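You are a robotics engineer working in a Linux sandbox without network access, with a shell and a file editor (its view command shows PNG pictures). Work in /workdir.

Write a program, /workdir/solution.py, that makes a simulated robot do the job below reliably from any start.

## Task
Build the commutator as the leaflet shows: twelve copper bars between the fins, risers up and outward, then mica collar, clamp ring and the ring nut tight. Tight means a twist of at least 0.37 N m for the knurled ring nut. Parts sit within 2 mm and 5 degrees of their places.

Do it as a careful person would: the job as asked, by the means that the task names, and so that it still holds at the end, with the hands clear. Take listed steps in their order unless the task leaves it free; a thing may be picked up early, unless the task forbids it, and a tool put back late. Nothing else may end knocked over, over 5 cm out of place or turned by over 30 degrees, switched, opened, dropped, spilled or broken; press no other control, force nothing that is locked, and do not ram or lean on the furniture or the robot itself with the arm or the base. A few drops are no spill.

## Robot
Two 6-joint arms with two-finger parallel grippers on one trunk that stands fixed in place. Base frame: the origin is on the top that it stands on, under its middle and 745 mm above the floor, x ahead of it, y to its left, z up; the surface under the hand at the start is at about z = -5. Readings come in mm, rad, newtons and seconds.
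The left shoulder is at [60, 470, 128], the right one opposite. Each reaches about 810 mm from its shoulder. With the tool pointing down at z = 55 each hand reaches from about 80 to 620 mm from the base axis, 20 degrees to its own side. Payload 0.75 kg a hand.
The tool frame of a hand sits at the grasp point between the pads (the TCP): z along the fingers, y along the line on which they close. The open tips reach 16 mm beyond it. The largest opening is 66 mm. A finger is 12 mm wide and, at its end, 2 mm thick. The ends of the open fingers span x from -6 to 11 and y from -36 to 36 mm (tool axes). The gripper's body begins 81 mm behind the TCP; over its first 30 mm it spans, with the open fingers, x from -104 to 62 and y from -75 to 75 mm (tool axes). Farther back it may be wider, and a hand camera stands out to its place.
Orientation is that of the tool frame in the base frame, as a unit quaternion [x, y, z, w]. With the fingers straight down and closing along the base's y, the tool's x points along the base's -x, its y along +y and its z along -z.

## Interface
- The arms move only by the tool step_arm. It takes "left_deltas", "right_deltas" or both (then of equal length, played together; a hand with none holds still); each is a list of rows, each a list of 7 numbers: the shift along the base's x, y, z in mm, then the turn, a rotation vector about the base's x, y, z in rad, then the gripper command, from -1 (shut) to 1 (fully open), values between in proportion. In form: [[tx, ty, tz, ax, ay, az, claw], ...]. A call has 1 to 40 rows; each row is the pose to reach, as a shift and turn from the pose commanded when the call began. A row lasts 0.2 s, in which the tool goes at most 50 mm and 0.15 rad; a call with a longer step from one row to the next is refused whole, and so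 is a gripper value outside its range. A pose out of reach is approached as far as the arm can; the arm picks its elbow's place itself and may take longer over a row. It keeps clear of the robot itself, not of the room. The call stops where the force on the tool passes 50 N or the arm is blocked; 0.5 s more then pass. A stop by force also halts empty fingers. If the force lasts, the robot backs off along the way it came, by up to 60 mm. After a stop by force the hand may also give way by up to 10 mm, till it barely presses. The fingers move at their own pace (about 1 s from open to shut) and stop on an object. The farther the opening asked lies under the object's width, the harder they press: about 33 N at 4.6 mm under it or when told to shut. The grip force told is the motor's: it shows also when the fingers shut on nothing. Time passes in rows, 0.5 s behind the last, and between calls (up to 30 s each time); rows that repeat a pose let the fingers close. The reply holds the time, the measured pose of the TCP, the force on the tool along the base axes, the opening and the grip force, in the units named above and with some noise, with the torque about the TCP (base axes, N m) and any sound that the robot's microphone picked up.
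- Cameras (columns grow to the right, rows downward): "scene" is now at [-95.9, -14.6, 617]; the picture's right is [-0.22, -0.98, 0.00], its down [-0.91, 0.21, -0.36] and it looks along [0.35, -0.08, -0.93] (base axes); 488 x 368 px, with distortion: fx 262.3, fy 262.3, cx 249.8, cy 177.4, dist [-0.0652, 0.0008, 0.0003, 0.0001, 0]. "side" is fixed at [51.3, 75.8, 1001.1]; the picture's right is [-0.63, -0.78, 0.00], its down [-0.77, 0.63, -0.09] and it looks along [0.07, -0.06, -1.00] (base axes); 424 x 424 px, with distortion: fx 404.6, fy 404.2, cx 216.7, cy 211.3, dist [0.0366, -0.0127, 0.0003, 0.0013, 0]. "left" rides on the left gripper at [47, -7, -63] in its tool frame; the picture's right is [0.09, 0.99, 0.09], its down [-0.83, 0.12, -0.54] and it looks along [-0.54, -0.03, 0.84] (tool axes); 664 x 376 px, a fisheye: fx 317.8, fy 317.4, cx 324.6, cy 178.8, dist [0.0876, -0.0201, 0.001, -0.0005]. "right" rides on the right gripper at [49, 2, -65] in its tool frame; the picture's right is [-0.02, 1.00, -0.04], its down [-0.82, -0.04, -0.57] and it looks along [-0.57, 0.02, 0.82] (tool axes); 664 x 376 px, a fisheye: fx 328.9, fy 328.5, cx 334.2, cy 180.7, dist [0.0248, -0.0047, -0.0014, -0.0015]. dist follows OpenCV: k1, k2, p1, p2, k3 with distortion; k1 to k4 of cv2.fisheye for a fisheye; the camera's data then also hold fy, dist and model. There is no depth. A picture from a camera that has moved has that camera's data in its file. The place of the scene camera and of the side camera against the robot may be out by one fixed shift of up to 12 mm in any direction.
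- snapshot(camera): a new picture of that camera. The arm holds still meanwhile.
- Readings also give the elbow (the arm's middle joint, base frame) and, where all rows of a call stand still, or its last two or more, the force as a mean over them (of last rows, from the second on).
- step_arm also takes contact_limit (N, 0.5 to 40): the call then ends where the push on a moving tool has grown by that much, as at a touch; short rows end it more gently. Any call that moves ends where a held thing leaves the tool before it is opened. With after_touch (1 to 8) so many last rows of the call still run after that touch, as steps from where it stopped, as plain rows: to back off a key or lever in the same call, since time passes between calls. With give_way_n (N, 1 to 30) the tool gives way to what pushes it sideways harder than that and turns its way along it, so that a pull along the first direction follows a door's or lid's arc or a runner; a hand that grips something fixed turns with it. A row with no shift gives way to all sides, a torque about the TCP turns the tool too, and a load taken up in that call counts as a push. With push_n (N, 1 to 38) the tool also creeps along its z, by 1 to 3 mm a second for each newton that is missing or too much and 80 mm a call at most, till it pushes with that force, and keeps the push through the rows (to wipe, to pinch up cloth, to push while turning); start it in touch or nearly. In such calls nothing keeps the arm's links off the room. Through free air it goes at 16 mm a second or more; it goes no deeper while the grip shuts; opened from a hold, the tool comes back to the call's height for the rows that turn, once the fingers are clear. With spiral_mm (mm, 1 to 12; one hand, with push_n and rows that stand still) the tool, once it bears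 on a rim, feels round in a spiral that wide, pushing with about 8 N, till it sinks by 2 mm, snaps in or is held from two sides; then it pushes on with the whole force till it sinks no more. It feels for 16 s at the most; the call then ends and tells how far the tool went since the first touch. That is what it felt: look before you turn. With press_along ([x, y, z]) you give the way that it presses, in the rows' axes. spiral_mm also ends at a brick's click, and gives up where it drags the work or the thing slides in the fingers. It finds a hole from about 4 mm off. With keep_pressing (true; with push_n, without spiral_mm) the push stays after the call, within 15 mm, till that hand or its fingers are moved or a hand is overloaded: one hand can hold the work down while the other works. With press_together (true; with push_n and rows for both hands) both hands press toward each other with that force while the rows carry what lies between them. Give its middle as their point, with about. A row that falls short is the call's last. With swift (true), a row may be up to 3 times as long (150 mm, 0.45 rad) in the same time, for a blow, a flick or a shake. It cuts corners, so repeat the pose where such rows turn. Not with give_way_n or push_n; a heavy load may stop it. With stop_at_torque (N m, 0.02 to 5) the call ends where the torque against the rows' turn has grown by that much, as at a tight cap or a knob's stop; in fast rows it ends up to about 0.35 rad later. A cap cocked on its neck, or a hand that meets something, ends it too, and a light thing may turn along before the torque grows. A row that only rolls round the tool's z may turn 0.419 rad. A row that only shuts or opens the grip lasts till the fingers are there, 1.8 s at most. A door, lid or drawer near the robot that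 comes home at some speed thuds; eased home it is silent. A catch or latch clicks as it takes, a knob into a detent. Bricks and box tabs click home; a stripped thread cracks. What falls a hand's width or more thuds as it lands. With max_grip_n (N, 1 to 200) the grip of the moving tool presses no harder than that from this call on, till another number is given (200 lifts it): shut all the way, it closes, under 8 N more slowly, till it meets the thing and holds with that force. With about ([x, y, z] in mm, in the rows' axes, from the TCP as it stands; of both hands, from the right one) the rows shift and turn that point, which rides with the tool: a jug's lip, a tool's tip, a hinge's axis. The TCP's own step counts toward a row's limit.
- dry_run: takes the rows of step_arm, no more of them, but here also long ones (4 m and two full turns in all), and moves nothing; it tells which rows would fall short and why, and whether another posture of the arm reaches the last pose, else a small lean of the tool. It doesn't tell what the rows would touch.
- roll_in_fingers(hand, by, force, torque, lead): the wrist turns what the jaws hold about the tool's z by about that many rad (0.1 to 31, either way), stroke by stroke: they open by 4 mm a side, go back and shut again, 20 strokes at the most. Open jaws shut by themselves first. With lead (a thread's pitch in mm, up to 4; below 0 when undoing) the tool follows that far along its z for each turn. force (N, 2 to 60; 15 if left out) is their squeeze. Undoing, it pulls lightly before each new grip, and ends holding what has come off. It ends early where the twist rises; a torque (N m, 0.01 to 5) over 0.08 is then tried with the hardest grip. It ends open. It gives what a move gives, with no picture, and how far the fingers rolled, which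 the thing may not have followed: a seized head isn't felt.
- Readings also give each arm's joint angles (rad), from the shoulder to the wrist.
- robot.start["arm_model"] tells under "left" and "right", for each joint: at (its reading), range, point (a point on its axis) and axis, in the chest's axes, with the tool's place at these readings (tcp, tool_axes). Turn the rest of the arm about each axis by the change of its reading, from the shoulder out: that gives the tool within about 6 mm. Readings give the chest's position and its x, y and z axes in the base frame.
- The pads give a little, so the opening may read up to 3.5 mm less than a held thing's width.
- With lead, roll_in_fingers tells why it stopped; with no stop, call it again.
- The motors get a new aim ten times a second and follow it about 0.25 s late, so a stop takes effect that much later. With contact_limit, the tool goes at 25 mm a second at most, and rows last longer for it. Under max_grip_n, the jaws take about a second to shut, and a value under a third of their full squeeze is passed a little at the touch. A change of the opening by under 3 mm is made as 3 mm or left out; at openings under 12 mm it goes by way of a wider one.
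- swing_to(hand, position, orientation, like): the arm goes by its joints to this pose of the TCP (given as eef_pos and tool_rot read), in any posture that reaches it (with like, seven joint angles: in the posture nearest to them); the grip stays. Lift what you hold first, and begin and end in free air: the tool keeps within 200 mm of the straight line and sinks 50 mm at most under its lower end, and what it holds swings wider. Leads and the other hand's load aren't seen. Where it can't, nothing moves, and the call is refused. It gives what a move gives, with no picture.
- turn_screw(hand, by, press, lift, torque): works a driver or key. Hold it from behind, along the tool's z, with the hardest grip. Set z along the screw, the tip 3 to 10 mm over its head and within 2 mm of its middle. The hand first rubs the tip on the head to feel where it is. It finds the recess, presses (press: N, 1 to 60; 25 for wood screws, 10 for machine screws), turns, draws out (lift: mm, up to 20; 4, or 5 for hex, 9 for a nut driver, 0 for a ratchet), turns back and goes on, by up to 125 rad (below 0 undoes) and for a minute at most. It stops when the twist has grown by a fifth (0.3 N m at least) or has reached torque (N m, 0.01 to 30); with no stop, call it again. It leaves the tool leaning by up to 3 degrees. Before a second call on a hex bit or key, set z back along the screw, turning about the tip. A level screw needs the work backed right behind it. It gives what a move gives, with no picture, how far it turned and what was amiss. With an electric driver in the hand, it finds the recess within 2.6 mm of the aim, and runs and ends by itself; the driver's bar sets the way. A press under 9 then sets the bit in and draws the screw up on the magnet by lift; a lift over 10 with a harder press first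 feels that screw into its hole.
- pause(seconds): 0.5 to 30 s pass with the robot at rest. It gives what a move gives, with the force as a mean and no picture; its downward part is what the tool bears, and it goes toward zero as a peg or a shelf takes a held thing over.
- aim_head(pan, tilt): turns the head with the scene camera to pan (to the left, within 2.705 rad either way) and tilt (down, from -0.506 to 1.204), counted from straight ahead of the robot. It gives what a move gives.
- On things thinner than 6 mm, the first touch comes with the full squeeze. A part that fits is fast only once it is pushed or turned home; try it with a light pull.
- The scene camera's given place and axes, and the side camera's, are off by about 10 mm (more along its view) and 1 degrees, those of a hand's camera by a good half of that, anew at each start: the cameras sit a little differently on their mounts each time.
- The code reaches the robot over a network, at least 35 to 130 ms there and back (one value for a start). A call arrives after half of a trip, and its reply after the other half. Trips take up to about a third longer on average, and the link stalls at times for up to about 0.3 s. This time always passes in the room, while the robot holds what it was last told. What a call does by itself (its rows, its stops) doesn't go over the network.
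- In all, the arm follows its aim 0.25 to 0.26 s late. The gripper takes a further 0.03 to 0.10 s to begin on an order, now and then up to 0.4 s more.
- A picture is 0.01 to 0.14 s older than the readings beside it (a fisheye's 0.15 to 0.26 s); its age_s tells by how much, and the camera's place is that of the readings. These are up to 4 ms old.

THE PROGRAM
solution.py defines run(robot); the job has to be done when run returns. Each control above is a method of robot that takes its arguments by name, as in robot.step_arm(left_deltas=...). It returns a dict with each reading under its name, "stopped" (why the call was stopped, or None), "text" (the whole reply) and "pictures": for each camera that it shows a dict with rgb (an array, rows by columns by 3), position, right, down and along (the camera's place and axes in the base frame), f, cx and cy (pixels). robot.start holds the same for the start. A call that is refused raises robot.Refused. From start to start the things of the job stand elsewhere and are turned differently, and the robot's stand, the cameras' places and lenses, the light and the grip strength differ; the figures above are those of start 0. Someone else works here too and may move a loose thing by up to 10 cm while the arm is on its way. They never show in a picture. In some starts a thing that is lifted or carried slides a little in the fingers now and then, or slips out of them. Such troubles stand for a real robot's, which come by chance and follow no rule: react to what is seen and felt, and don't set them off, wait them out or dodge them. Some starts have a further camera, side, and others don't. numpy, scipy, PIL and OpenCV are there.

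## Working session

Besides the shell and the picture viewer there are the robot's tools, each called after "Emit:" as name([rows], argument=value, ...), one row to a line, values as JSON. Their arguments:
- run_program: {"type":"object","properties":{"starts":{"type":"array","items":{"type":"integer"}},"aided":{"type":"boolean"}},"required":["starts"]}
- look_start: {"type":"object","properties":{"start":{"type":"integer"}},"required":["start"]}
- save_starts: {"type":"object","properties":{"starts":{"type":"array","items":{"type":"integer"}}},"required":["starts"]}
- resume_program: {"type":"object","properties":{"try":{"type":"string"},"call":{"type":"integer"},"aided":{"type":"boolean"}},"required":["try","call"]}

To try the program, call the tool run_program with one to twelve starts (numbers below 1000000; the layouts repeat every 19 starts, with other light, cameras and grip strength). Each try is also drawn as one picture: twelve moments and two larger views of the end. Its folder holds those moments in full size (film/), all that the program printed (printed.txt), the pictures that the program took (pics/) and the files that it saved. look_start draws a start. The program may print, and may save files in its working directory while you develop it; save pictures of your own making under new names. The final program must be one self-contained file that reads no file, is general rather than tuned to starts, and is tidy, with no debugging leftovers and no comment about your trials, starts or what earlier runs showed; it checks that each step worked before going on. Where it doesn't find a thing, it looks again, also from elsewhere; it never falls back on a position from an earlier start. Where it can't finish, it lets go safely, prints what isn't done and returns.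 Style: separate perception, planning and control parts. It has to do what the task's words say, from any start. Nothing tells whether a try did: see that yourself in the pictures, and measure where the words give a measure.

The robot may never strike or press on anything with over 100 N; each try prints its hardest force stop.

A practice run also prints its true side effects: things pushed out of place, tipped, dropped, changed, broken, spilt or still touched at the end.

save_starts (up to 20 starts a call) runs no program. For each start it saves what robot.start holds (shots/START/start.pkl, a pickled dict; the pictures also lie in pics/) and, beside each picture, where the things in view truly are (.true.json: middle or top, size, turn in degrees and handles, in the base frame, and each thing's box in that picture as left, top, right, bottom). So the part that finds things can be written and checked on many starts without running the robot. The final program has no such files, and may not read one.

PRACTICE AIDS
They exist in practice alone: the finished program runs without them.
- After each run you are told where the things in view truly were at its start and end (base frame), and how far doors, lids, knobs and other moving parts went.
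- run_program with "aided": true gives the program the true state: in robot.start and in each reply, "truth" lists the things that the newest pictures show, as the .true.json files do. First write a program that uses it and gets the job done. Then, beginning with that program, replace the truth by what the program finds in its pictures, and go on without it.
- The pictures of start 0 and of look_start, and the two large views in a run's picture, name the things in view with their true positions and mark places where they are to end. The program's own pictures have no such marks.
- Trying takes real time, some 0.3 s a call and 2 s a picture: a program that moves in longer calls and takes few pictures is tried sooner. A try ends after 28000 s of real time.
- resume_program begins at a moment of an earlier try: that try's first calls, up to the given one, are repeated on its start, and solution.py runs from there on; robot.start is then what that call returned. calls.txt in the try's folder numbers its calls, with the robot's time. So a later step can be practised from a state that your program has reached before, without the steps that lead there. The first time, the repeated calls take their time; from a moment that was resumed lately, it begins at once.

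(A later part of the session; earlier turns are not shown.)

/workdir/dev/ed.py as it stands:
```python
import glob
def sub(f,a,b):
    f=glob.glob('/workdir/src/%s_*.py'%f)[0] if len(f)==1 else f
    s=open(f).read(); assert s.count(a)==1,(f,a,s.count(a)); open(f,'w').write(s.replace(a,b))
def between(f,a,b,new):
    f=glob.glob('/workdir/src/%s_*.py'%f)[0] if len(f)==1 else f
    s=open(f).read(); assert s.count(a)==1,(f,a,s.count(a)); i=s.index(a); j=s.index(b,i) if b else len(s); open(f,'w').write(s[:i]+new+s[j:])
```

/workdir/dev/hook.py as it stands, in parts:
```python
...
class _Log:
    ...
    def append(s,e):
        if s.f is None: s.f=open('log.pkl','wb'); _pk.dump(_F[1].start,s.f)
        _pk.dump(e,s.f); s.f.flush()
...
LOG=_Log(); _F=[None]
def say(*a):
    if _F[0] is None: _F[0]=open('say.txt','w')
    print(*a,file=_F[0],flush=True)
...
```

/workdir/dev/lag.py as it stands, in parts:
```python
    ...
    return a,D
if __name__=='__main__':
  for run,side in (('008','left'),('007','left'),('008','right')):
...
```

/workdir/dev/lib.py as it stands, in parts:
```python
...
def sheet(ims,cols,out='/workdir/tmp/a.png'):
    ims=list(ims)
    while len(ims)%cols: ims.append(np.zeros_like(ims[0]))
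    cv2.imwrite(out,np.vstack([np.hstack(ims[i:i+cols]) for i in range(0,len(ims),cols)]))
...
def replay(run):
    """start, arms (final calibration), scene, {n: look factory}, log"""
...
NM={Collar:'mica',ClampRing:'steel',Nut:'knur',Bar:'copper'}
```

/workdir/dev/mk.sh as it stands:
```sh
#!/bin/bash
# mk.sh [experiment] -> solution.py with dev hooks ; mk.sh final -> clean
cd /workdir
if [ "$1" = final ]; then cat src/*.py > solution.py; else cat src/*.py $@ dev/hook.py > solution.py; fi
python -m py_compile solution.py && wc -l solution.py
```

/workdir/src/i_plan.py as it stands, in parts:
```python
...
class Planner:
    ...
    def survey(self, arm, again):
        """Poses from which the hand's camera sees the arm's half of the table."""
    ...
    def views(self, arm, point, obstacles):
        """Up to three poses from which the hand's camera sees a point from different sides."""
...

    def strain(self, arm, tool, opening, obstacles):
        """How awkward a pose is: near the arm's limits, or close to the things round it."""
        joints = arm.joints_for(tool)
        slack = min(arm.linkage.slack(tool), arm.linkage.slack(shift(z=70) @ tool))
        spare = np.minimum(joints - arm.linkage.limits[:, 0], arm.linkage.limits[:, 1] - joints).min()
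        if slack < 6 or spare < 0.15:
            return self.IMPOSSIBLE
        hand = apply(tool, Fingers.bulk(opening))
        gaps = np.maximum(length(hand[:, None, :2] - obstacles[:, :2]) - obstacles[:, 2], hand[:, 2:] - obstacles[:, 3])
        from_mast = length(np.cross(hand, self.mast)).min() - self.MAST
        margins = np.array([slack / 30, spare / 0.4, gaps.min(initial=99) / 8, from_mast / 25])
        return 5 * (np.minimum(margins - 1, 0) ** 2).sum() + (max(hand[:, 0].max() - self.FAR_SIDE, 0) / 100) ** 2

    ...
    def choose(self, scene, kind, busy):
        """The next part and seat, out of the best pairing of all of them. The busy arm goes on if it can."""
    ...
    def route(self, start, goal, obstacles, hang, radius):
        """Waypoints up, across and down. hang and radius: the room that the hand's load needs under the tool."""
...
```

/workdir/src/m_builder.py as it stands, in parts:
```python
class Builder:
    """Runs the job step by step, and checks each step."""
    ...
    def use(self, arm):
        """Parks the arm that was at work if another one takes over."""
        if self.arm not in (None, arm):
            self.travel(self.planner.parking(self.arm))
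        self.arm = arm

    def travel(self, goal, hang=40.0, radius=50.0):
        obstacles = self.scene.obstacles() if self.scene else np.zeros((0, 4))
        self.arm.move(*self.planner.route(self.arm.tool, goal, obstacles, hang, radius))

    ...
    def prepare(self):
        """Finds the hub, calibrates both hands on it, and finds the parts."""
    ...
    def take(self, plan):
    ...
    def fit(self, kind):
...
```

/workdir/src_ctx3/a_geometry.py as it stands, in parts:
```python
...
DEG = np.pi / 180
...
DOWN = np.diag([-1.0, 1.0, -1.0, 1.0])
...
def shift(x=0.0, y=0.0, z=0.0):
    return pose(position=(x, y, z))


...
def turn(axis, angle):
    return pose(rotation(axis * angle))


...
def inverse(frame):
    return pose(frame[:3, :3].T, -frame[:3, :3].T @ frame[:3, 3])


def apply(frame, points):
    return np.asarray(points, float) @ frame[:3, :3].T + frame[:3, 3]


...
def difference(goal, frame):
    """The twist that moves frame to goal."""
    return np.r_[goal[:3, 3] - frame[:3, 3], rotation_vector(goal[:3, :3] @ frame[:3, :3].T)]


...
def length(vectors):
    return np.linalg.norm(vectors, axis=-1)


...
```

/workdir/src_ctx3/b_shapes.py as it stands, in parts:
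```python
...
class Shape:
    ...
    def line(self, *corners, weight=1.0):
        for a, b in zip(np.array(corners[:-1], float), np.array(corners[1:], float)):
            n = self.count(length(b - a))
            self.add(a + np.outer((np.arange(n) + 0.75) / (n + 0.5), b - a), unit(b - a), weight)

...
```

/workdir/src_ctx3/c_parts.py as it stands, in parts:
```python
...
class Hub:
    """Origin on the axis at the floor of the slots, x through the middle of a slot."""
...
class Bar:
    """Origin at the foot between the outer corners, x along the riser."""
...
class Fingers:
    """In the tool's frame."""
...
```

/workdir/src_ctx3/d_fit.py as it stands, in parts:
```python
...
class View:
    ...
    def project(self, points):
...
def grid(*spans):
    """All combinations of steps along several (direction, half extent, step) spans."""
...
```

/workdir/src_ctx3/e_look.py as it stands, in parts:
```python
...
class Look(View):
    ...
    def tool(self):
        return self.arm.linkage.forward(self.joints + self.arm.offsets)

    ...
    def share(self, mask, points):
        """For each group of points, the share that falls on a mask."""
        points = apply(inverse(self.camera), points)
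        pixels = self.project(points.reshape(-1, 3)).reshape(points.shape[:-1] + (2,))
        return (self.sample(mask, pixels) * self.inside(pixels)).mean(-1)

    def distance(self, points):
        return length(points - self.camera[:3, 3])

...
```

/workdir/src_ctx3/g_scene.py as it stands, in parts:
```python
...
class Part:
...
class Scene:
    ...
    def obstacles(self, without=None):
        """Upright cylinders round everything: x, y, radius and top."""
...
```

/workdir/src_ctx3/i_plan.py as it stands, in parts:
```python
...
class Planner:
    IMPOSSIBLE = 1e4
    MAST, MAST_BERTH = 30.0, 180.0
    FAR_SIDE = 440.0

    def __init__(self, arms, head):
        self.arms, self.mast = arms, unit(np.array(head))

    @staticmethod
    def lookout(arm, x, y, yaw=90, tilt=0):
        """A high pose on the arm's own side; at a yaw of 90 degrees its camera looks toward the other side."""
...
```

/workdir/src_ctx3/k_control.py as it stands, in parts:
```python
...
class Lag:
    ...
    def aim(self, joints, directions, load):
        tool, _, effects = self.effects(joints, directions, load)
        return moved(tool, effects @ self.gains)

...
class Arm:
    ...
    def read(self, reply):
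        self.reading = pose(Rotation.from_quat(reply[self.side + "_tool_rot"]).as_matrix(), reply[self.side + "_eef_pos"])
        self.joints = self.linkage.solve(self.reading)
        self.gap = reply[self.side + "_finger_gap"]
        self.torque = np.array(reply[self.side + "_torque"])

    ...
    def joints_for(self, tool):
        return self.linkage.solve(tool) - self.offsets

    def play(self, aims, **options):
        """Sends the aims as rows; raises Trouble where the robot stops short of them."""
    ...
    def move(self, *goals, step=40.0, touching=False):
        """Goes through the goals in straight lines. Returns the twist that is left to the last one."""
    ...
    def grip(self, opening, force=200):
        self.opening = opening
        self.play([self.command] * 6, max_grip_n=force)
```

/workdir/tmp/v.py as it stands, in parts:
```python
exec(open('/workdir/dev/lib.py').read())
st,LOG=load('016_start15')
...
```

```bash
cd /workdir && cat > dev/e9.py <<'E'
# data collection: let parts go on the way, then look at them (aided)
def drop_on_way(self, plan, share):
    arm=self.arm; kind=plan.part.kind
    if kind is Bar: goal,hang,rad=plan.seat @ shift(8, 0, Bar.HEIGHT * self.scene.scale + 9)@plan.grip, plan.grip[2, 3] + 9, 24
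    else: goal,hang,rad=plan.seat @ shift(z=Hub.SHAFT_TOP - kind.SEAT + 15) @ plan.grip, plan.grip[2, 3] + 15, kind.RADIUS + 15
    path=[arm.joints]
    for g in self.planner.route(arm.tool,goal,self.scene.obstacles(),hang,rad): path+=arm.linkage.line(path[-1],arm.joints_for(g),40,.12)
    n=max(1,int(share*(len(path)-1)))
    aims=[arm.lag.aim(j,np.zeros(6),arm.load) for j in path[1:n+3]]; aims+=aims[-1:]*3
    rows=[difference(a,arm.command).tolist()+[-1 if i<n else 1] for i,a in enumerate(aims)]
    rows=rows[::2] if len(rows)>40 else rows
    try: r=self.robot.step_arm(**{arm.side+'_deltas':rows})
    except self.robot.Refused: r=self.robot.step_arm(**{arm.side+'_deltas':[[0]*6+[1]]*4})
    arm.read(r); arm.load=0; arm.opening=66; arm.command=aims[-1]
    say('DROPPED',kind.NAME,round(share,2),arm.tool[:3,3])
    LOG.append(('drop',dict(kind=kind.NAME,at=arm.tool[:3,3]),None,self.robot.n))
    arm.move(shift(z=30)@arm.tool)
def build(self):
    self.prepare(); sc=self.scene
    rng=np.random.default_rng(int(abs(sc.hub[0,3])*7)//40)
    for _ in range(2): self.fit(Bar)
    for i,kind in enumerate((Bar,)*4+(Collar,ClampRing,Nut)):
        plan=self.planner.choose(sc,kind,self.arm if i!=2 else [a for a in self.arms if a is not self.arm][0])
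        self.use(plan.arm)
        try: self.take(plan); drop_on_way(self,plan,rng.uniform(0,.45) if i%2==0 else rng.uniform(.35,.95))
        except Trouble as t: say('TROUBLE',t)
    LOG.append(('scene',dict(loose=[(p.kind.NAME,p.place) for p in sc.loose],fitted=[(p.kind.NAME,p.place) for p in sc.fitted],pockets=sc.pockets),None,self.robot.n))
    T={}
    _l=Builder.look
    def look(s):
        v=_l(s); t=self.robot.last['truth']; t=t['things'] if isinstance(t,dict) else t
        for x in t: T[x['name'],tuple(x['centre'])]=x
        return v
    Builder.look=look
    self.surveys=0; self.survey()
    Builder.look=_l
    known=[apply(p.place,[0,0,24]) for p in sc.loose+sc.fitted]
    things=[x for x in T.values() if x['name'] not in('leaflet','pocket block') and min(length(np.array(known)-x['centre']))>9]
    for x in sorted(things,key=lambda x:(x['centre'][1]>0)!=(self.arm.side=='left')):
        c=np.array(x['centre'],float); self.use(self.arms[int(c[1]<0)]); ns=[]
        for v in self.planner.views(self.arm,c,sc.obstacles()):
            self.travel(v); self.look(); ns.append(self.robot.n)
        say('FALLEN',x,ns); LOG.append(('fallen',dict(x=x,ns=ns),None,self.robot.n))
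Builder.build=build
E
dev/mk.sh dev/e9.py
```

```text
1562 solution.py
```

Emit:
run_program(starts=[2,9,11,16,13,4], aided=true)

```text
start 2: the program ran to its end; ended at 629 s after 287 calls; force stops 0; side effects: wc bar10 was dropped, not set down; picture: runs/017_start2/film.png
truly, at the start (base frame, mm): copper bar middle [200.0, 192.0, 28.0], turned 24.0 degrees; copper bar middle [218.0, 151.0, 28.0], turned 24.0 degrees; copper bar middle [236.0, 111.0, 28.0], turned 24.0 degrees; copper bar middle [263.0, 219.0, 28.0], turned 24.0 degrees; copper bar middle [281.0, 179.0, 28.0], turned 24.0 degrees; copper bar middle [299.0, 138.0, 28.0], turned 24.0 degrees; copper bar middle [116.0, -166.0, 28.0], turned -5.0 degrees; copper bar middle [117.0, -211.0, 28.0], turned 1.0 degrees; copper bar middle [117.0, -255.0, 28.0], turned 1.0 degrees; copper bar middle [185.0, -166.0, 28.0], turned 1.0 degrees; copper bar middle [185.0, -210.0, 28.0], turned 1.0 degrees; copper bar middle [186.0, -254.0, 28.0], turned 1.0 degrees; mica collar middle [383.0, 86.0, 7.0], turned -117.0 degrees; steel clamp ring middle [326.0, -191.0, 9.0], turned -85.0 degrees; knurled ring nut middle [262.0, -315.0, 4.0], turned -88.0 degrees; pocket block middle [245.0, 163.0, 6.0], turned -66.0 degrees
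truly, at the end (base frame, mm): copper bar middle [200.0, 192.0, 28.0], turned 24.0 degrees; copper bar middle [232.0, -23.0, 46.0], turned 136.0 degrees; copper bar middle [251.0, -11.0, 46.0], turned 105.0 degrees; copper bar middle [234.0, 208.0, 25.0], turned 43.0 degrees; copper bar middle [304.0, 166.0, 18.0], turned 122.0 degrees; copper bar middle [299.0, 138.0, 28.0], turned 23.0 degrees; copper bar middle [116.0, -166.0, 28.0], turned -5.0 degrees; copper bar middle [117.0, -211.0, 28.0], turned 1.0 degrees; copper bar middle [117.0, -255.0, 28.0], turned 1.0 degrees; copper bar middle [185.0, -166.0, 28.0], turned -1.0 degrees; copper bar middle [220.0, -189.0, 11.0], turned -98.0 degrees; copper bar middle [186.0, -254.0, 28.0], turned 1.0 degrees; mica collar middle [366.0, 37.0, 7.0], turned -111.0 degrees; steel clamp ring middle [399.0, -199.0, 9.0], turned -109.0 degrees; knurled ring nut middle [263.0, -320.0, 4.0], turned -100.0 degrees; pocket block middle [146.0, -210.0, 6.0], turned -89.0 degrees
cpu 37 MB 219

start 9: the program ran to its end; ended at 738 s after 316 calls; force stops 0; side effects: wc nut was dropped, not set down; picture: runs/017_start9/film.png
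truly, at the start (base frame, mm): copper bar middle [121.0, 251.0, 22.0], turned 8.0 degrees; copper bar middle [127.0, 209.0, 22.0], turned 20.0 degrees; copper bar middle [133.0, 166.0, 22.0], turned 14.0 degrees; copper bar middle [187.0, 260.0, 22.0], turned 8.0 degrees; copper bar middle [193.0, 218.0, 22.0], turned 8.0 degrees; copper bar middle [198.0, 175.0, 22.0], turned 8.0 degrees; copper bar middle [157.0, -76.0, 22.0], turned 8.0 degrees; copper bar middle [163.0, -118.0, 22.0], turned 8.0 degrees; copper bar middle [169.0, -161.0, 22.0], turned 8.0 degrees; copper bar middle [223.0, -67.0, 22.0], turned 8.0 degrees; copper bar middle [229.0, -109.0, 22.0], turned 8.0 degrees; copper bar middle [235.0, -151.0, 22.0], turned 8.0 degrees; mica collar middle [363.0, -240.0, 2.0], turned 18.0 degrees; steel clamp ring middle [353.0, -47.0, 4.0], turned -77.0 degrees; knurled ring nut middle [353.0, 145.0, -1.0], turned -98.0 degrees; leaflet middle [510.0, 134.0, 131.0], turned -80.0 degrees
truly, at the end (base frame, mm): copper bar middle [189.0, 104.0, 39.0], turned 98.0 degrees; copper bar middle [124.0, 197.0, 23.0], turned 8.0 degrees; copper bar middle [156.0, 131.0, 17.0], turned -46.0 degrees; copper bar middle [187.0, 260.0, 22.0], turned 8.0 degrees; copper bar middle [193.0, 217.0, 22.0], turned 8.0 degrees; copper bar middle [210.0, 101.0, 39.0], turned 69.0 degrees; copper bar middle [141.0, -33.0, 6.0], turned 13.0 degrees; copper bar middle [218.0, -83.0, 20.0], turned 72.0 degrees; copper bar middle [169.0, -160.0, 22.0], turned 8.0 degrees; copper bar middle [227.0, -67.0, 22.0], turned 8.0 degrees; copper bar middle [229.0, -108.0, 22.0], turned 9.0 degrees; copper bar middle [235.0, -151.0, 22.0], turned 8.0 degrees; mica collar middle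 [365.0, -241.0, 2.0], turned 18.0 degrees; steel clamp ring middle [385.0, -71.0, 4.0], turned -171.0 degrees; knurled ring nut middle [352.0, 146.0, -1.0], turned -100.0 degrees; leaflet middle [510.0, 134.0, 131.0], turned -80.0 degrees
cpu 39 MB 219

start 11: the program ran to its end; ended at 656 s after 299 calls; force stops 0; side effects: wc bar9 was dropped, not set down; picture: runs/017_start11/film.png
truly, at the start (base frame, mm): copper bar middle [30.0, 199.0, 22.0], turned -1.0 degrees; copper bar middle [29.0, 156.0, 22.0], turned -1.0 degrees; copper bar middle [28.0, 113.0, 22.0], turned -11.0 degrees; copper bar middle [98.0, 198.0, 22.0], turned -1.0 degrees; copper bar middle [97.0, 154.0, 22.0], turned 2.0 degrees; copper bar middle [96.0, 110.0, 22.0], turned -1.0 degrees; copper bar middle [78.0, -188.0, 22.0], turned 3.0 degrees; copper bar middle [80.0, -232.0, 22.0], turned 3.0 degrees; copper bar middle [83.0, -275.0, 22.0], turned 3.0 degrees; copper bar middle [146.0, -184.0, 22.0], turned 3.0 degrees; copper bar middle [148.0, -228.0, 22.0], turned 3.0 degrees; copper bar middle [150.0, -272.0, 22.0], turned -9.0 degrees; mica collar middle [292.0, -150.0, 2.0], turned -110.0 degrees; steel clamp ring middle [262.0, 132.0, 4.0], turned -54.0 degrees; knurled ring nut middle [292.0, -263.0, -2.0], turned -101.0 degrees; leaflet middle [514.0, 33.0, 125.0], turned -88.0 degrees
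truly, at the end (base frame, mm): copper bar middle [29.0, 200.0, 22.0], turned -3.0 degrees; copper bar middle [29.0, 156.0, 22.0], turned -1.0 degrees; copper bar middle [28.0, 113.0, 22.0], turned -11.0 degrees; copper bar middle [241.0, -4.0, 40.0], turned 29.0 degrees; copper bar middle [227.0, 12.0, 40.0], turned 59.0 degrees; copper bar middle [126.0, 97.0, 13.0], turned 50.0 degrees; copper bar middle [78.0, -188.0, 22.0], turned 3.0 degrees; copper bar middle [80.0, -232.0, 22.0], turned 3.0 degrees; copper bar middle [83.0, -275.0, 22.0], turned 3.0 degrees; copper bar middle [158.0, -164.0, 34.0], turned -8.0 degrees; copper bar middle [187.0, -146.0, 16.0], turned -30.0 degrees; copper bar middle [150.0, -272.0, 22.0], turned -9.0 degrees; mica collar middle [285.0, -139.0, 2.0], turned -109.0 degrees; steel clamp ring middle [242.0, 100.0, 4.0], turned -53.0 degrees; knurled ring nut middle [290.0, -266.0, -2.0], turned -100.0 degrees; pocket block middle [109.0, -230.0, 1.0], turned -87.0 degrees
cpu 37 MB 220

start 16: the program ran to its end; ended at 374 s after 173 calls; force stops 0; side effects: wc bar10 was dropped, not set down; picture: runs/017_start16/film.png
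truly, at the start (base frame, mm): copper bar middle [209.0, 205.0, 23.0], turned -5.0 degrees; copper bar middle [199.0, 165.0, 23.0], turned -14.0 degrees; copper bar middle [189.0, 124.0, 23.0], turned -14.0 degrees; copper bar middle [272.0, 189.0, 23.0], turned -14.0 degrees; copper bar middle [262.0, 149.0, 23.0], turned -14.0 degrees; copper bar middle [252.0, 109.0, 23.0], turned -14.0 degrees; copper bar middle [165.0, -195.0, 23.0], turned 48.0 degrees; copper bar middle [196.0, -223.0, 23.0], turned 48.0 degrees; copper bar middle [227.0, -251.0, 23.0], turned 48.0 degrees; copper bar middle [209.0, -147.0, 23.0], turned 48.0 degrees; copper bar middle [240.0, -175.0, 23.0], turned 48.0 degrees; copper bar middle [270.0, -202.0, 23.0], turned 36.0 degrees; mica collar middle [387.0, 143.0, 4.0], turned -104.0 degrees; steel clamp ring middle [397.0, -149.0, 6.0], turned -112.0 degrees; knurled ring nut middle [421.0, -246.0, 1.0], turned -76.0 degrees; pocket block middle [215.0, -202.0, 3.0], turned -42.0 degrees
truly, at the end (base frame, mm): 
'][2],'T' if k.get('touching') else '')
  File "solution.py", line 1125, in move
    self.play(aims + aims[-1:] * 2)
    ~~~~~~~~~^^^^^^^^^^^^^^^^^^^^^^
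  File "solution.py", line 1110, in play
    reply = self.robot.step_arm(**{self.side + "_deltas": rows}, **options)
  File "solution.py", line 1497, in g
    else: r=f(**kw)
            ~^^^^^^
           ~~~~~~~~~~~~^^
Refused: row 1 steps farther than a row can; nothing moved

cpu 36 MB 219

start 13: the program ran to its end; ended at 624 s after 279 calls; force stops 0; side effects: wc bar0 was dropped, not set down; picture: runs/017_start13/film.png
truly, at the start (base frame, mm): copper bar middle [-3.0, 201.0, 23.0], turned 19.0 degrees; copper bar middle [11.0, 160.0, 23.0], turned 28.0 degrees; copper bar middle [24.0, 121.0, 23.0], turned 6.0 degrees; copper bar middle [60.0, 222.0, 23.0], turned 19.0 degrees; copper bar middle [73.0, 182.0, 23.0], turned 30.0 degrees; copper bar middle [87.0, 142.0, 23.0], turned 19.0 degrees; copper bar middle [199.0, -149.0, 23.0], turned -8.0 degrees; copper bar middle [194.0, -191.0, 23.0], turned -8.0 degrees; copper bar middle [188.0, -233.0, 23.0], turned -8.0 degrees; copper bar middle [265.0, -158.0, 23.0], turned -8.0 degrees; copper bar middle [259.0, -200.0, 23.0], turned -8.0 degrees; copper bar middle [253.0, -242.0, 23.0], turned -8.0 degrees; mica collar middle [242.0, 239.0, 3.0], turned -133.0 degrees; steel clamp ring middle [370.0, -130.0, 5.0], turned -81.0 degrees; knurled ring nut middle [217.0, -334.0, 0.0], turned -93.0 degrees; pocket block middle [221.0, -195.0, 2.0], turned -98.0 degrees
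truly, at the end (base frame, mm): copper bar middle [112.0, 172.0, 11.0], turned -146.0 degrees; copper bar middle [11.0, 160.0, 23.0], turned 28.0 degrees; copper bar middle [24.0, 121.0, 23.0], turned 6.0 degrees; copper bar middle [27.0, 210.0, 24.0], turned -161.0 degrees; copper bar middle [233.0, 33.0, 40.0], turned 67.0 degrees; copper bar middle [213.0, 36.0, 40.0], turned 96.0 degrees; copper bar middle [227.0, -152.0, 20.0], turned -12.0 degrees; copper bar middle [208.0, -99.0, 7.0], turned -37.0 degrees; copper bar middle [188.0, -233.0, 23.0], turned -8.0 degrees; copper bar middle [265.0, -158.0, 23.0], turned -9.0 degrees; copper bar middle [259.0, -200.0, 23.0], turned -8.0 degrees; copper bar middle [253.0, -242.0, 23.0], turned -8.0 degrees; mica collar middle [248.0, 235.0, 3.0], turned -134.0 degrees; steel clamp ring middle [360.0, -120.0, 5.0], turned -81.0 degrees; knurled ring nut middle [222.0, -306.0, 0.0], turned -86.0 degrees; pocket block middle [221.0, -195.0, 2.0], turned -98.0 degrees
cpu 36 MB 219

start 4: the program ran to its end; ended at 685 s after 303 calls; force stops 0; side effects: wc bar8 was dropped, not set down; picture: runs/017_start4/film.png
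truly, at the start (base frame, mm): copper bar middle [212.0, 131.0, 26.0], turned 16.0 degrees; copper bar middle [218.0, 89.0, 26.0], turned 7.0 degrees; copper bar middle [223.0, 47.0, 26.0], turned 13.0 degrees; copper bar middle [277.0, 139.0, 26.0], turned 7.0 degrees; copper bar middle [283.0, 96.0, 26.0], turned 8.0 degrees; copper bar middle [288.0, 55.0, 26.0], turned 7.0 degrees; copper bar middle [259.0, -152.0, 26.0], turned -12.0 degrees; copper bar middle [250.0, -193.0, 26.0], turned -12.0 degrees; copper bar middle [241.0, -234.0, 26.0], turned -12.0 degrees; copper bar middle [324.0, -165.0, 26.0], turned -12.0 degrees; copper bar middle [315.0, -207.0, 26.0], turned -12.0 degrees; copper bar middle [306.0, -248.0, 26.0], turned -12.0 degrees; mica collar middle [416.0, -224.0, 7.0], turned -101.0 degrees; steel clamp ring middle [403.0, 94.0, 9.0], turned -102.0 degrees; knurled ring nut middle [382.0, -355.0, 3.0], turned 127.0 degrees; pocket block middle [245.0, 92.0, 6.0], turned -83.0 degrees
truly, at the end (base frame, mm): copper bar middle [293.0, -11.0, 43.0], turned 115.0 degrees; copper bar middle [234.0, 88.0, 24.0], turned -6.0 degrees; copper bar middle [220.0, 0.0, 7.0], turned -57.0 degrees; copper bar middle [277.0, 139.0, 26.0], turned 7.0 degrees; copper bar middle [283.0, 97.0, 26.0], turned 7.0 degrees; copper bar middle [314.0, -7.0, 43.0], turned 86.0 degrees; copper bar middle [260.0, -146.0, 28.0], turned -22.0 degrees; copper bar middle [249.0, -180.0, 25.0], turned -5.0 degrees; copper bar middle [273.0, -216.0, 24.0], turned 28.0 degrees; copper bar middle [323.0, -165.0, 26.0], turned -12.0 degrees; copper bar middle [315.0, -207.0, 26.0], turned -12.0 degrees; copper bar middle [306.0, -248.0, 26.0], turned -12.0 degrees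; mica collar middle [416.0, -211.0, 7.0], turned -108.0 degrees; steel clamp ring middle [692.0, 423.0, 9.0], turned 14.0 degrees; knurled ring nut middle [371.0, -334.0, 3.0], turned 129.0 degrees; pocket block middle [277.0, -199.0, 6.0], turned -102.0 degrees
cpu 36 MB 219
```

```bash
cd /workdir && cat > tmp/fv.py <<'E'
exec(open('/workdir/dev/lib.py').read())
ims=[]
for run in ('017_start2','017_start9','017_start11','017_start13','017_start4'):
    sc,views,look,LOG=replay(run)
    print(run,[(kw['kind'][:6],kw['at'].round()) for k,kw,r,n in LOG if k=='drop'])
    for k,kw,r,n in LOG:
        if k=='fallen' and kw['ns']:
            v=look(kw['ns'][0]); c=v.project(apply(inverse(v.camera),[kw['x']['centre']]))[0]
            im=cv2.getRectSubPix(np.ascontiguousarray(v.raw[...,::-1]),(166,166),tuple(map(float,c)))[::-1,::-1].copy()
            im=((im/255.)**.75*255).astype(np.uint8)
            cv2.putText(im,'%s:%d'%(run[9:],kw['ns'][0]),(2,12),0,.45,(0,255,255)); ims.append(im)
sheet(ims,8)
E
python tmp/fv.py
```

```text
017_start2 [('copper', array([275., 148., 138.])), ('copper', array([284., 121., 137.])), ('copper', array([ 191., -161.,  115.])), ('copper', array([ 265., -119.,  134.])), ('mica c', array([340.,  37., 136.])), ('clamp ', array([ 311., -158.,  141.])), ('ring n', array([ 264., -292.,  130.]))]
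017_start9 [('copper', array([139., 204., 125.])), ('copper', array([155., 110., 123.])), ('copper', array([180., -66., 118.])), ('copper', array([181.,  28., 130.])), ('mica c', array([ 374., -238.,  106.])), ('clamp ', array([332., -24., 126.])), ('ring n', array([357., 147., 116.]))]
017_start11 [('copper', array([ 42., 195., 126.])), ('copper', array([161.,  68., 124.])), ('copper', array([ 181., -144.,  120.])), ('copper', array([ 214., -111.,  126.])), ('mica c', array([ 293., -143.,  124.])), ('clamp ', array([223.,   6., 142.])), ('ring n', array([ 294., -258.,  124.]))]
017_start13 [('copper', array([ 81., 206., 124.])), ('copper', array([100., 118., 125.])), ('copper', array([ 211., -128.,  116.])), ('copper', array([201., -75., 126.])), ('mica c', array([238., 185., 124.])), ('clamp ', array([333., -99., 125.])), ('ring n', array([ 214., -255.,  124.]))]
017_start4 [('copper', array([240.,  54., 131.])), ('copper', array([270., -13., 134.])), ('copper', array([ 262., -189.,  113.])), ('copper', array([ 272., -163.,  123.])), ('mica c', array([ 409., -206.,  126.])), ('clamp ', array([328., -31., 146.])), ('ring n', array([ 376., -300.,  129.]))]
```

View /workdir/tmp/a.png

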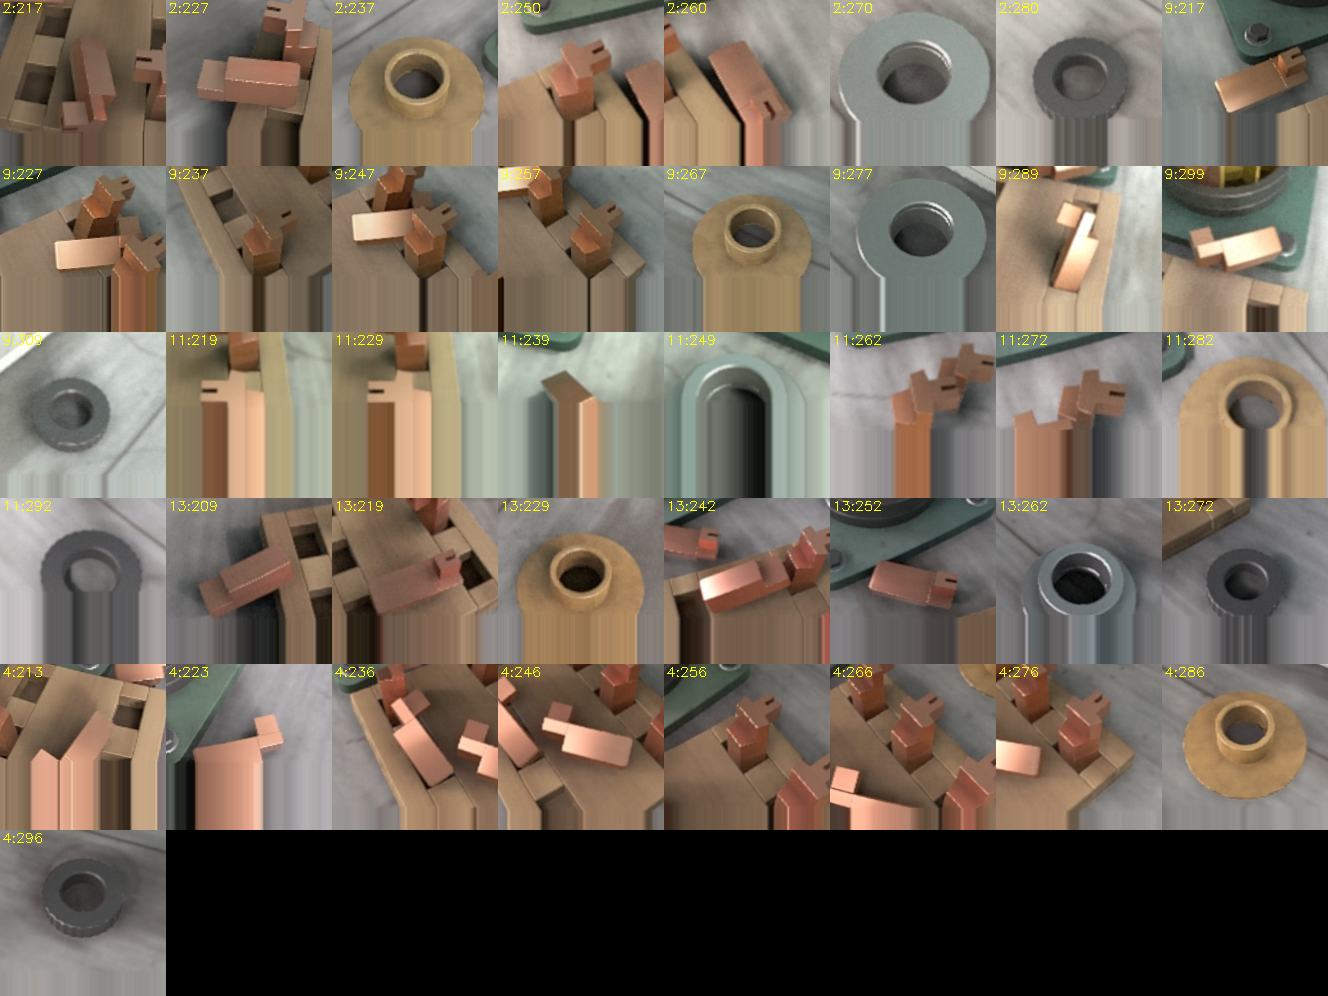

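```bash
cd /workdir && cp src_ctx3/i_plan.py src_ctx3/m_builder.py src/ && python - <<'E'
exec(open('dev/ed.py').read())
sub('i','    def strain(','''    def close_views(self, arm, point, obstacles):
        """Up to four poses from which the hand's camera sees a point from different sides."""
        way, aim = point - arm.linkage.shoulder, apply(arm.mount, [0, -30, 200])
        views = []
        for roll in (-135, -45, 45, 135):
            options = [shift(*point + height * Z) @ turn(Z, np.arctan2(way[1], way[0]) + (roll + more) * DEG)
                       @ DOWN @ shift(*-aim) for height in (0, 30) for more in (0, -25, 25)]
            views += [view for view in options if self.strain(arm, view, Fingers.OPEN, obstacles) < self.EASY][:1]
        return views

    def strain(''')
sub('i',"    IMPOSSIBLE = 1e4\n","    EASY, IMPOSSIBLE = 4.0, 1e4\n")
sub('dev/e9.py',"self.planner.views(","self.planner.close_views(")
sub('dev/e9.py',"    rows=rows[::2] if len(rows)>40 else rows\n","""    if len(rows)>40:
        k=len(rows)-30; arm.play(aims[:k]); aims=aims[k:]; n-=k
        rows=[difference(a,arm.command).tolist()+[-1 if i<n else 1] for i,a in enumerate(aims)]
""")
sub('dev/e9.py',"*4})\n","*4}); aims=[arm.command]\n")
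sub('dev/e9.py',"rng.uniform(0,.45) if i%2==0 else rng.uniform(.35,.95)","rng.uniform(0,.2) if i%2==0 else rng.uniform(.3,1.)")
sub('dev/e9.py',"n=max(1,int(share*(len(path)-1)))","n=int(share*(len(path)-1))")
sub('dev/e9.py',"x['centre']))>9]","x['centre']))>11]")
E
dev/mk.sh dev/e9.py
```

```text
1572 solution.py
```

Emit:
run_program(starts=[9,11,16,2], aided=true)

```text
start 9: the program ran to its end; ended at 756 s after 327 calls; force stops 0; side effects: none; picture: runs/018_start9/film.png
truly, at the start (base frame, mm): copper bar middle [121.0, 251.0, 22.0], turned 8.0 degrees; copper bar middle [127.0, 209.0, 22.0], turned 20.0 degrees; copper bar middle [133.0, 166.0, 22.0], turned 14.0 degrees; copper bar middle [187.0, 260.0, 22.0], turned 8.0 degrees; copper bar middle [193.0, 218.0, 22.0], turned 8.0 degrees; copper bar middle [198.0, 175.0, 22.0], turned 8.0 degrees; copper bar middle [157.0, -76.0, 22.0], turned 8.0 degrees; copper bar middle [163.0, -118.0, 22.0], turned 8.0 degrees; copper bar middle [169.0, -161.0, 22.0], turned 8.0 degrees; copper bar middle [223.0, -67.0, 22.0], turned 8.0 degrees; copper bar middle [229.0, -109.0, 22.0], turned 8.0 degrees; copper bar middle [235.0, -151.0, 22.0], turned 8.0 degrees; mica collar middle [363.0, -240.0, 2.0], turned 18.0 degrees; steel clamp ring middle [353.0, -47.0, 4.0], turned -77.0 degrees; knurled ring nut middle [353.0, 145.0, -1.0], turned -98.0 degrees; leaflet middle [510.0, 134.0, 131.0], turned -80.0 degrees
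truly, at the end (base frame, mm): copper bar middle [189.0, 104.0, 39.0], turned 98.0 degrees; copper bar middle [126.0, 212.0, 22.0], turned 10.0 degrees; copper bar middle [199.0, 141.0, 6.0], turned -83.0 degrees; copper bar middle [187.0, 263.0, 22.0], turned 8.0 degrees; copper bar middle [193.0, 220.0, 22.0], turned 8.0 degrees; copper bar middle [210.0, 101.0, 39.0], turned 69.0 degrees; copper bar middle [205.0, -30.0, 6.0], turned -162.0 degrees; copper bar middle [85.0, -119.0, 6.0], turned -160.0 degrees; copper bar middle [169.0, -161.0, 22.0], turned 8.0 degrees; copper bar middle [223.0, -67.0, 22.0], turned 8.0 degrees; copper bar middle [229.0, -109.0, 22.0], turned 8.0 degrees; copper bar middle [235.0, -151.0, 22.0], turned 8.0 degrees; mica collar middle [366.0, -239.0, 2.0], turned 18.0 degrees; steel clamp ring middle [354.0, -138.0, 4.0], turned -78.0 degrees; knurled ring nut middle [352.0, 144.0, -1.0], turned -99.0 degrees; leaflet middle [510.0, 134.0, 131.0], turned -80.0 degrees
cpu 42 MB 219

start 11: the program ran to its end; ended at 680 s after 310 calls; force stops 0; side effects: wc bar10 was dropped, not set down; picture: runs/018_start11/film.png
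truly, at the start (base frame, mm): copper bar middle [30.0, 199.0, 22.0], turned -1.0 degrees; copper bar middle [29.0, 156.0, 22.0], turned -1.0 degrees; copper bar middle [28.0, 113.0, 22.0], turned -11.0 degrees; copper bar middle [98.0, 198.0, 22.0], turned -1.0 degrees; copper bar middle [97.0, 154.0, 22.0], turned 2.0 degrees; copper bar middle [96.0, 110.0, 22.0], turned -1.0 degrees; copper bar middle [78.0, -188.0, 22.0], turned 3.0 degrees; copper bar middle [80.0, -232.0, 22.0], turned 3.0 degrees; copper bar middle [83.0, -275.0, 22.0], turned 3.0 degrees; copper bar middle [146.0, -184.0, 22.0], turned 3.0 degrees; copper bar middle [148.0, -228.0, 22.0], turned 3.0 degrees; copper bar middle [150.0, -272.0, 22.0], turned -9.0 degrees; mica collar middle [292.0, -150.0, 2.0], turned -110.0 degrees; steel clamp ring middle [262.0, 132.0, 4.0], turned -54.0 degrees; knurled ring nut middle [292.0, -263.0, -2.0], turned -101.0 degrees; leaflet middle [514.0, 33.0, 125.0], turned -88.0 degrees
truly, at the end (base frame, mm): copper bar middle [29.0, 199.0, 22.0], turned -2.0 degrees; copper bar middle [29.0, 156.0, 22.0], turned -1.0 degrees; copper bar middle [28.0, 113.0, 22.0], turned -11.0 degrees; copper bar middle [241.0, -3.0, 40.0], turned 30.0 degrees; copper bar middle [227.0, 12.0, 40.0], turned 59.0 degrees; copper bar middle [90.0, 65.0, 2.0], turned 104.0 degrees; copper bar middle [78.0, -188.0, 22.0], turned 3.0 degrees; copper bar middle [80.0, -232.0, 22.0], turned 3.0 degrees; copper bar middle [83.0, -275.0, 22.0], turned 3.0 degrees; copper bar middle [146.0, -184.0, 22.0], turned 2.0 degrees; copper bar middle [179.0, -163.0, 16.0], turned -24.0 degrees; copper bar middle [150.0, -272.0, 22.0], turned -9.0 degrees; mica collar middle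 [289.0, -148.0, 2.0], turned -110.0 degrees; steel clamp ring middle [244.0, 78.0, 10.0], turned -55.0 degrees; knurled ring nut middle [290.0, -265.0, -2.0], turned -101.0 degrees; pocket block middle [109.0, -230.0, 1.0], turned -87.0 degrees
cpu 40 MB 220

start 16: the program ran to its end; ended at 660 s after 294 calls; force stops 0; side effects: wc nut was dropped, not set down; picture: runs/018_start16/film.png
truly, at the start (base frame, mm): copper bar middle [209.0, 205.0, 23.0], turned -5.0 degrees; copper bar middle [199.0, 165.0, 23.0], turned -14.0 degrees; copper bar middle [189.0, 124.0, 23.0], turned -14.0 degrees; copper bar middle [272.0, 189.0, 23.0], turned -14.0 degrees; copper bar middle [262.0, 149.0, 23.0], turned -14.0 degrees; copper bar middle [252.0, 109.0, 23.0], turned -14.0 degrees; copper bar middle [165.0, -195.0, 23.0], turned 48.0 degrees; copper bar middle [196.0, -223.0, 23.0], turned 48.0 degrees; copper bar middle [227.0, -251.0, 23.0], turned 48.0 degrees; copper bar middle [209.0, -147.0, 23.0], turned 48.0 degrees; copper bar middle [240.0, -175.0, 23.0], turned 48.0 degrees; copper bar middle [270.0, -202.0, 23.0], turned 36.0 degrees; mica collar middle [387.0, 143.0, 4.0], turned -104.0 degrees; steel clamp ring middle [397.0, -149.0, 6.0], turned -112.0 degrees; knurled ring nut middle [421.0, -246.0, 1.0], turned -76.0 degrees; pocket block middle [215.0, -202.0, 3.0], turned -42.0 degrees
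truly, at the end (base frame, mm): copper bar middle [278.0, 13.0, 40.0], turned 98.0 degrees; copper bar middle [258.0, 5.0, 40.0], turned 128.0 degrees; copper bar middle [189.0, 124.0, 23.0], turned -14.0 degrees; copper bar middle [272.0, 189.0, 23.0], turned -14.0 degrees; copper bar middle [336.0, 65.0, 4.0], turned 75.0 degrees; copper bar middle [252.0, 108.0, 23.0], turned -7.0 degrees; copper bar middle [165.0, -194.0, 23.0], turned 48.0 degrees; copper bar middle [199.0, -220.0, 23.0], turned 48.0 degrees; copper bar middle [227.0, -250.0, 23.0], turned 48.0 degrees; copper bar middle [209.0, -146.0, 23.0], turned 48.0 degrees; copper bar middle [260.0, -126.0, 3.0], turned -92.0 degrees; copper bar middle [271.0, -202.0, 23.0], turned 36.0 degrees; mica collar middle [389.0, 145.0, 4.0], turned -100.0 degrees; steel clamp ring middle [465.0, -190.0, 6.0], turned -83.0 degrees; knurled ring nut middle [419.0, -247.0, 1.0], turned -75.0 degrees; leaflet middle [585.0, -19.0, 125.0], turned -83.0 degrees
cpu 42 MB 219

start 2: the program ran to its end; ended at 653 s after 297 calls; force stops 0; side effects: wc bar4 was dropped, not set down; picture: runs/018_start2/film.png
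truly, at the start (base frame, mm): copper bar middle [200.0, 192.0, 28.0], turned 24.0 degrees; copper bar middle [218.0, 151.0, 28.0], turned 24.0 degrees; copper bar middle [236.0, 111.0, 28.0], turned 24.0 degrees; copper bar middle [263.0, 219.0, 28.0], turned 24.0 degrees; copper bar middle [281.0, 179.0, 28.0], turned 24.0 degrees; copper bar middle [299.0, 138.0, 28.0], turned 24.0 degrees; copper bar middle [116.0, -166.0, 28.0], turned -5.0 degrees; copper bar middle [117.0, -211.0, 28.0], turned 1.0 degrees; copper bar middle [117.0, -255.0, 28.0], turned 1.0 degrees; copper bar middle [185.0, -166.0, 28.0], turned 1.0 degrees; copper bar middle [185.0, -210.0, 28.0], turned 1.0 degrees; copper bar middle [186.0, -254.0, 28.0], turned 1.0 degrees; mica collar middle [383.0, 86.0, 7.0], turned -117.0 degrees; steel clamp ring middle [326.0, -191.0, 9.0], turned -85.0 degrees; knurled ring nut middle [262.0, -315.0, 4.0], turned -88.0 degrees; pocket block middle [245.0, 163.0, 6.0], turned -66.0 degrees
truly, at the end (base frame, mm): copper bar middle [200.0, 192.0, 28.0], turned 24.0 degrees; copper bar middle [232.0, -23.0, 46.0], turned 135.0 degrees; copper bar middle [251.0, -11.0, 46.0], turned 106.0 degrees; copper bar middle [262.0, 210.0, 30.0], turned 25.0 degrees; copper bar middle [289.0, 83.0, 7.0], turned 55.0 degrees; copper bar middle [299.0, 139.0, 28.0], turned 24.0 degrees; copper bar middle [116.0, -167.0, 28.0], turned -5.0 degrees; copper bar middle [116.0, -211.0, 28.0], turned 0.0 degrees; copper bar middle [116.0, -255.0, 28.0], turned 0.0 degrees; copper bar middle [185.0, -165.0, 28.0], turned 1.0 degrees; copper bar middle [224.0, -225.0, 11.0], turned 73.0 degrees; copper bar middle [185.0, -255.0, 28.0], turned 1.0 degrees;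 mica collar middle [392.0, 84.0, 7.0], turned -119.0 degrees; steel clamp ring middle [296.0, -190.0, 9.0], turned -155.0 degrees; knurled ring nut middle [262.0, -316.0, 4.0], turned -91.0 degrees; pocket block middle [145.0, -211.0, 6.0], turned -90.0 degrees
cpu 40 MB 219
```

```bash
cd /workdir && cat > tmp/f1.py <<'E'
exec(open('/workdir/dev/lib.py').read())
import sys
KN={k.NAME:k for k in (Bar,Collar,ClampRing,Nut)}
def kind_of(name): return [k for k,v in NM.items() if v in name][0]
def state(run):
    sc,views,look,LOG=replay(run)
    kw,n0=[(kw,n) for k,kw,r,n in LOG if k=='scene'][0]
    sc.loose=[Part(KN[a],b) for a,b in kw['loose']]; sc.fitted=[Part(KN[a],b) for a,b in kw['fitted']]; sc.pockets=kw['pockets']
    surv=[n for n in views if n>n0][:16]
    return sc,look,surv,[kw for k,kw,r,n in LOG if k=='fallen' and kw['ns']]
def heat(sc,looks,points):
    votes,seen=np.zeros((2,len(points)))
    for look in looks:
        free=look.clear.copy(); back=inverse(look.camera)
        for part in sc.loose+sc.fitted:
            if part.kind is Bar:
                c=apply(back@part.place,sc.resting[Bar].points[::3])
                if c[:,2].min()>20: cv2.fillConvexPoly(free,cv2.convexHull(np.int32(look.project(c))),0)
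        free=cv2.erode(free,np.ones((5,5)))
        near=look.distance(points)<420
        P=points[near][:,None]
        for tot,m in((votes,free*look.colours['copper']),(seen,free)):
            tot[near]+=np.concatenate([look.share(cv2.GaussianBlur(np.float32(m),(0,0),7),p) for p in np.array_split(P,4)])
    return votes/(seen+1)
if __name__=='__main__':
  for run in sys.argv[1:]:
    sc,look,surv,fallen=state(run); t=time.time()
    pts=grid((X,330,8),(Y,540,8),(Z,40,10))+[270,0,sc.table+50]
    h=heat(sc,[look(n) for n in surv],pts)
    T=np.array([f['x']['centre'] for f in fallen if 'bar' in f['x']['name']])
    out=[]
    for _ in range(7):
        i=h.argmax(); d=pts[i]-T[length(T-pts[i]).argmin()]; out.append('%.2f'%h[i]+(str(d.round().astype(int)) if length(d)<30 else '!'+str(pts[i].astype(int)))); h[length(pts-pts[i])<45]=0
    print(run,len(T),round(time.time()-t),' '.join(out).replace('  ',' '))
E
python tmp/f1.py 018_start9 018_start11 018_start16 018_start2 017_start2 017_start9 017_start11 017_start13 017_start4
```

```text
018_start9 7 1 0.72[ 9 -2 -5] 0.67![150 248  0] 0.67[ 0 -4 -1] 0.62![462 80 60] 0.60[ 9 -1 -5] 0.59[ 7 19 -5] 0.49![158 176 10]
018_start11 5 1 0.73[12 -1 -2] 0.67[3 3 4] 0.63[ -4  0 -12] 0.62![462 -24 50] 0.50[ 1 -4 -2] 0.48[9 9 8] 0.38![ 150 -200  60]
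018_start16 4 1 0.73[-1 4 8] 0.72[-6 4 -2] 0.65[-10 -1 -3] 0.62[-6 6 -2] 0.55![534 -72 51] 0.41![ 198 -176  61] 0.39![574 -64 11]
018_start2 4 1 0.74[ 0 -10  5] 0.73[-3 -3 7] 0.73[ 5 5 -2] 0.61[ 6 9 -6] 0.45![ 470 -144  65] 0.45![230 -56 45] 0.42![ 502 -136  25]
017_start2 4 1 0.80[-2 -6 -3] 0.71[ -4 -8 -10] 0.69[ 2 -3 -6] 0.67[-3 -2 -3] 0.55![ 558 -152  35] 0.52![ 526 -168  65] 0.45![230 -56 35]
017_start9 7 1 0.69[ 2 3 -3] 0.67[-12  3 -10] 0.62![462 80 60] 0.61![158 232 10] 0.59[17 1 -6] 0.49[10 21 3] 0.44![158 208 60]
017_start11 5 1 0.76[ 0 -1 -3] 0.70[3 2 4] 0.63![462 -16 60] 0.58[ 0 -12 -4] 0.52[ 1 -4 -2] 0.47[9 8 8] 0.39![494 -24 20]
017_start13 4 1 0.78[-13  0  1] 0.76[-2 -4 0] 0.75[ 6 -5 -6] 0.57![494 -8 40] 0.48![ 62 232 80] 0.48[ 3 -2 -13] 0.48![526 -8  0]
017_start4 7 1 0.80[ 5 -4 -9] 0.75![294 -40 25] 0.73[ 5 -8 -8] 0.66[ 4 0 -8] 0.63[10 8 -1] 0.54![334 -56  5] 0.50![310 -72 55]
```

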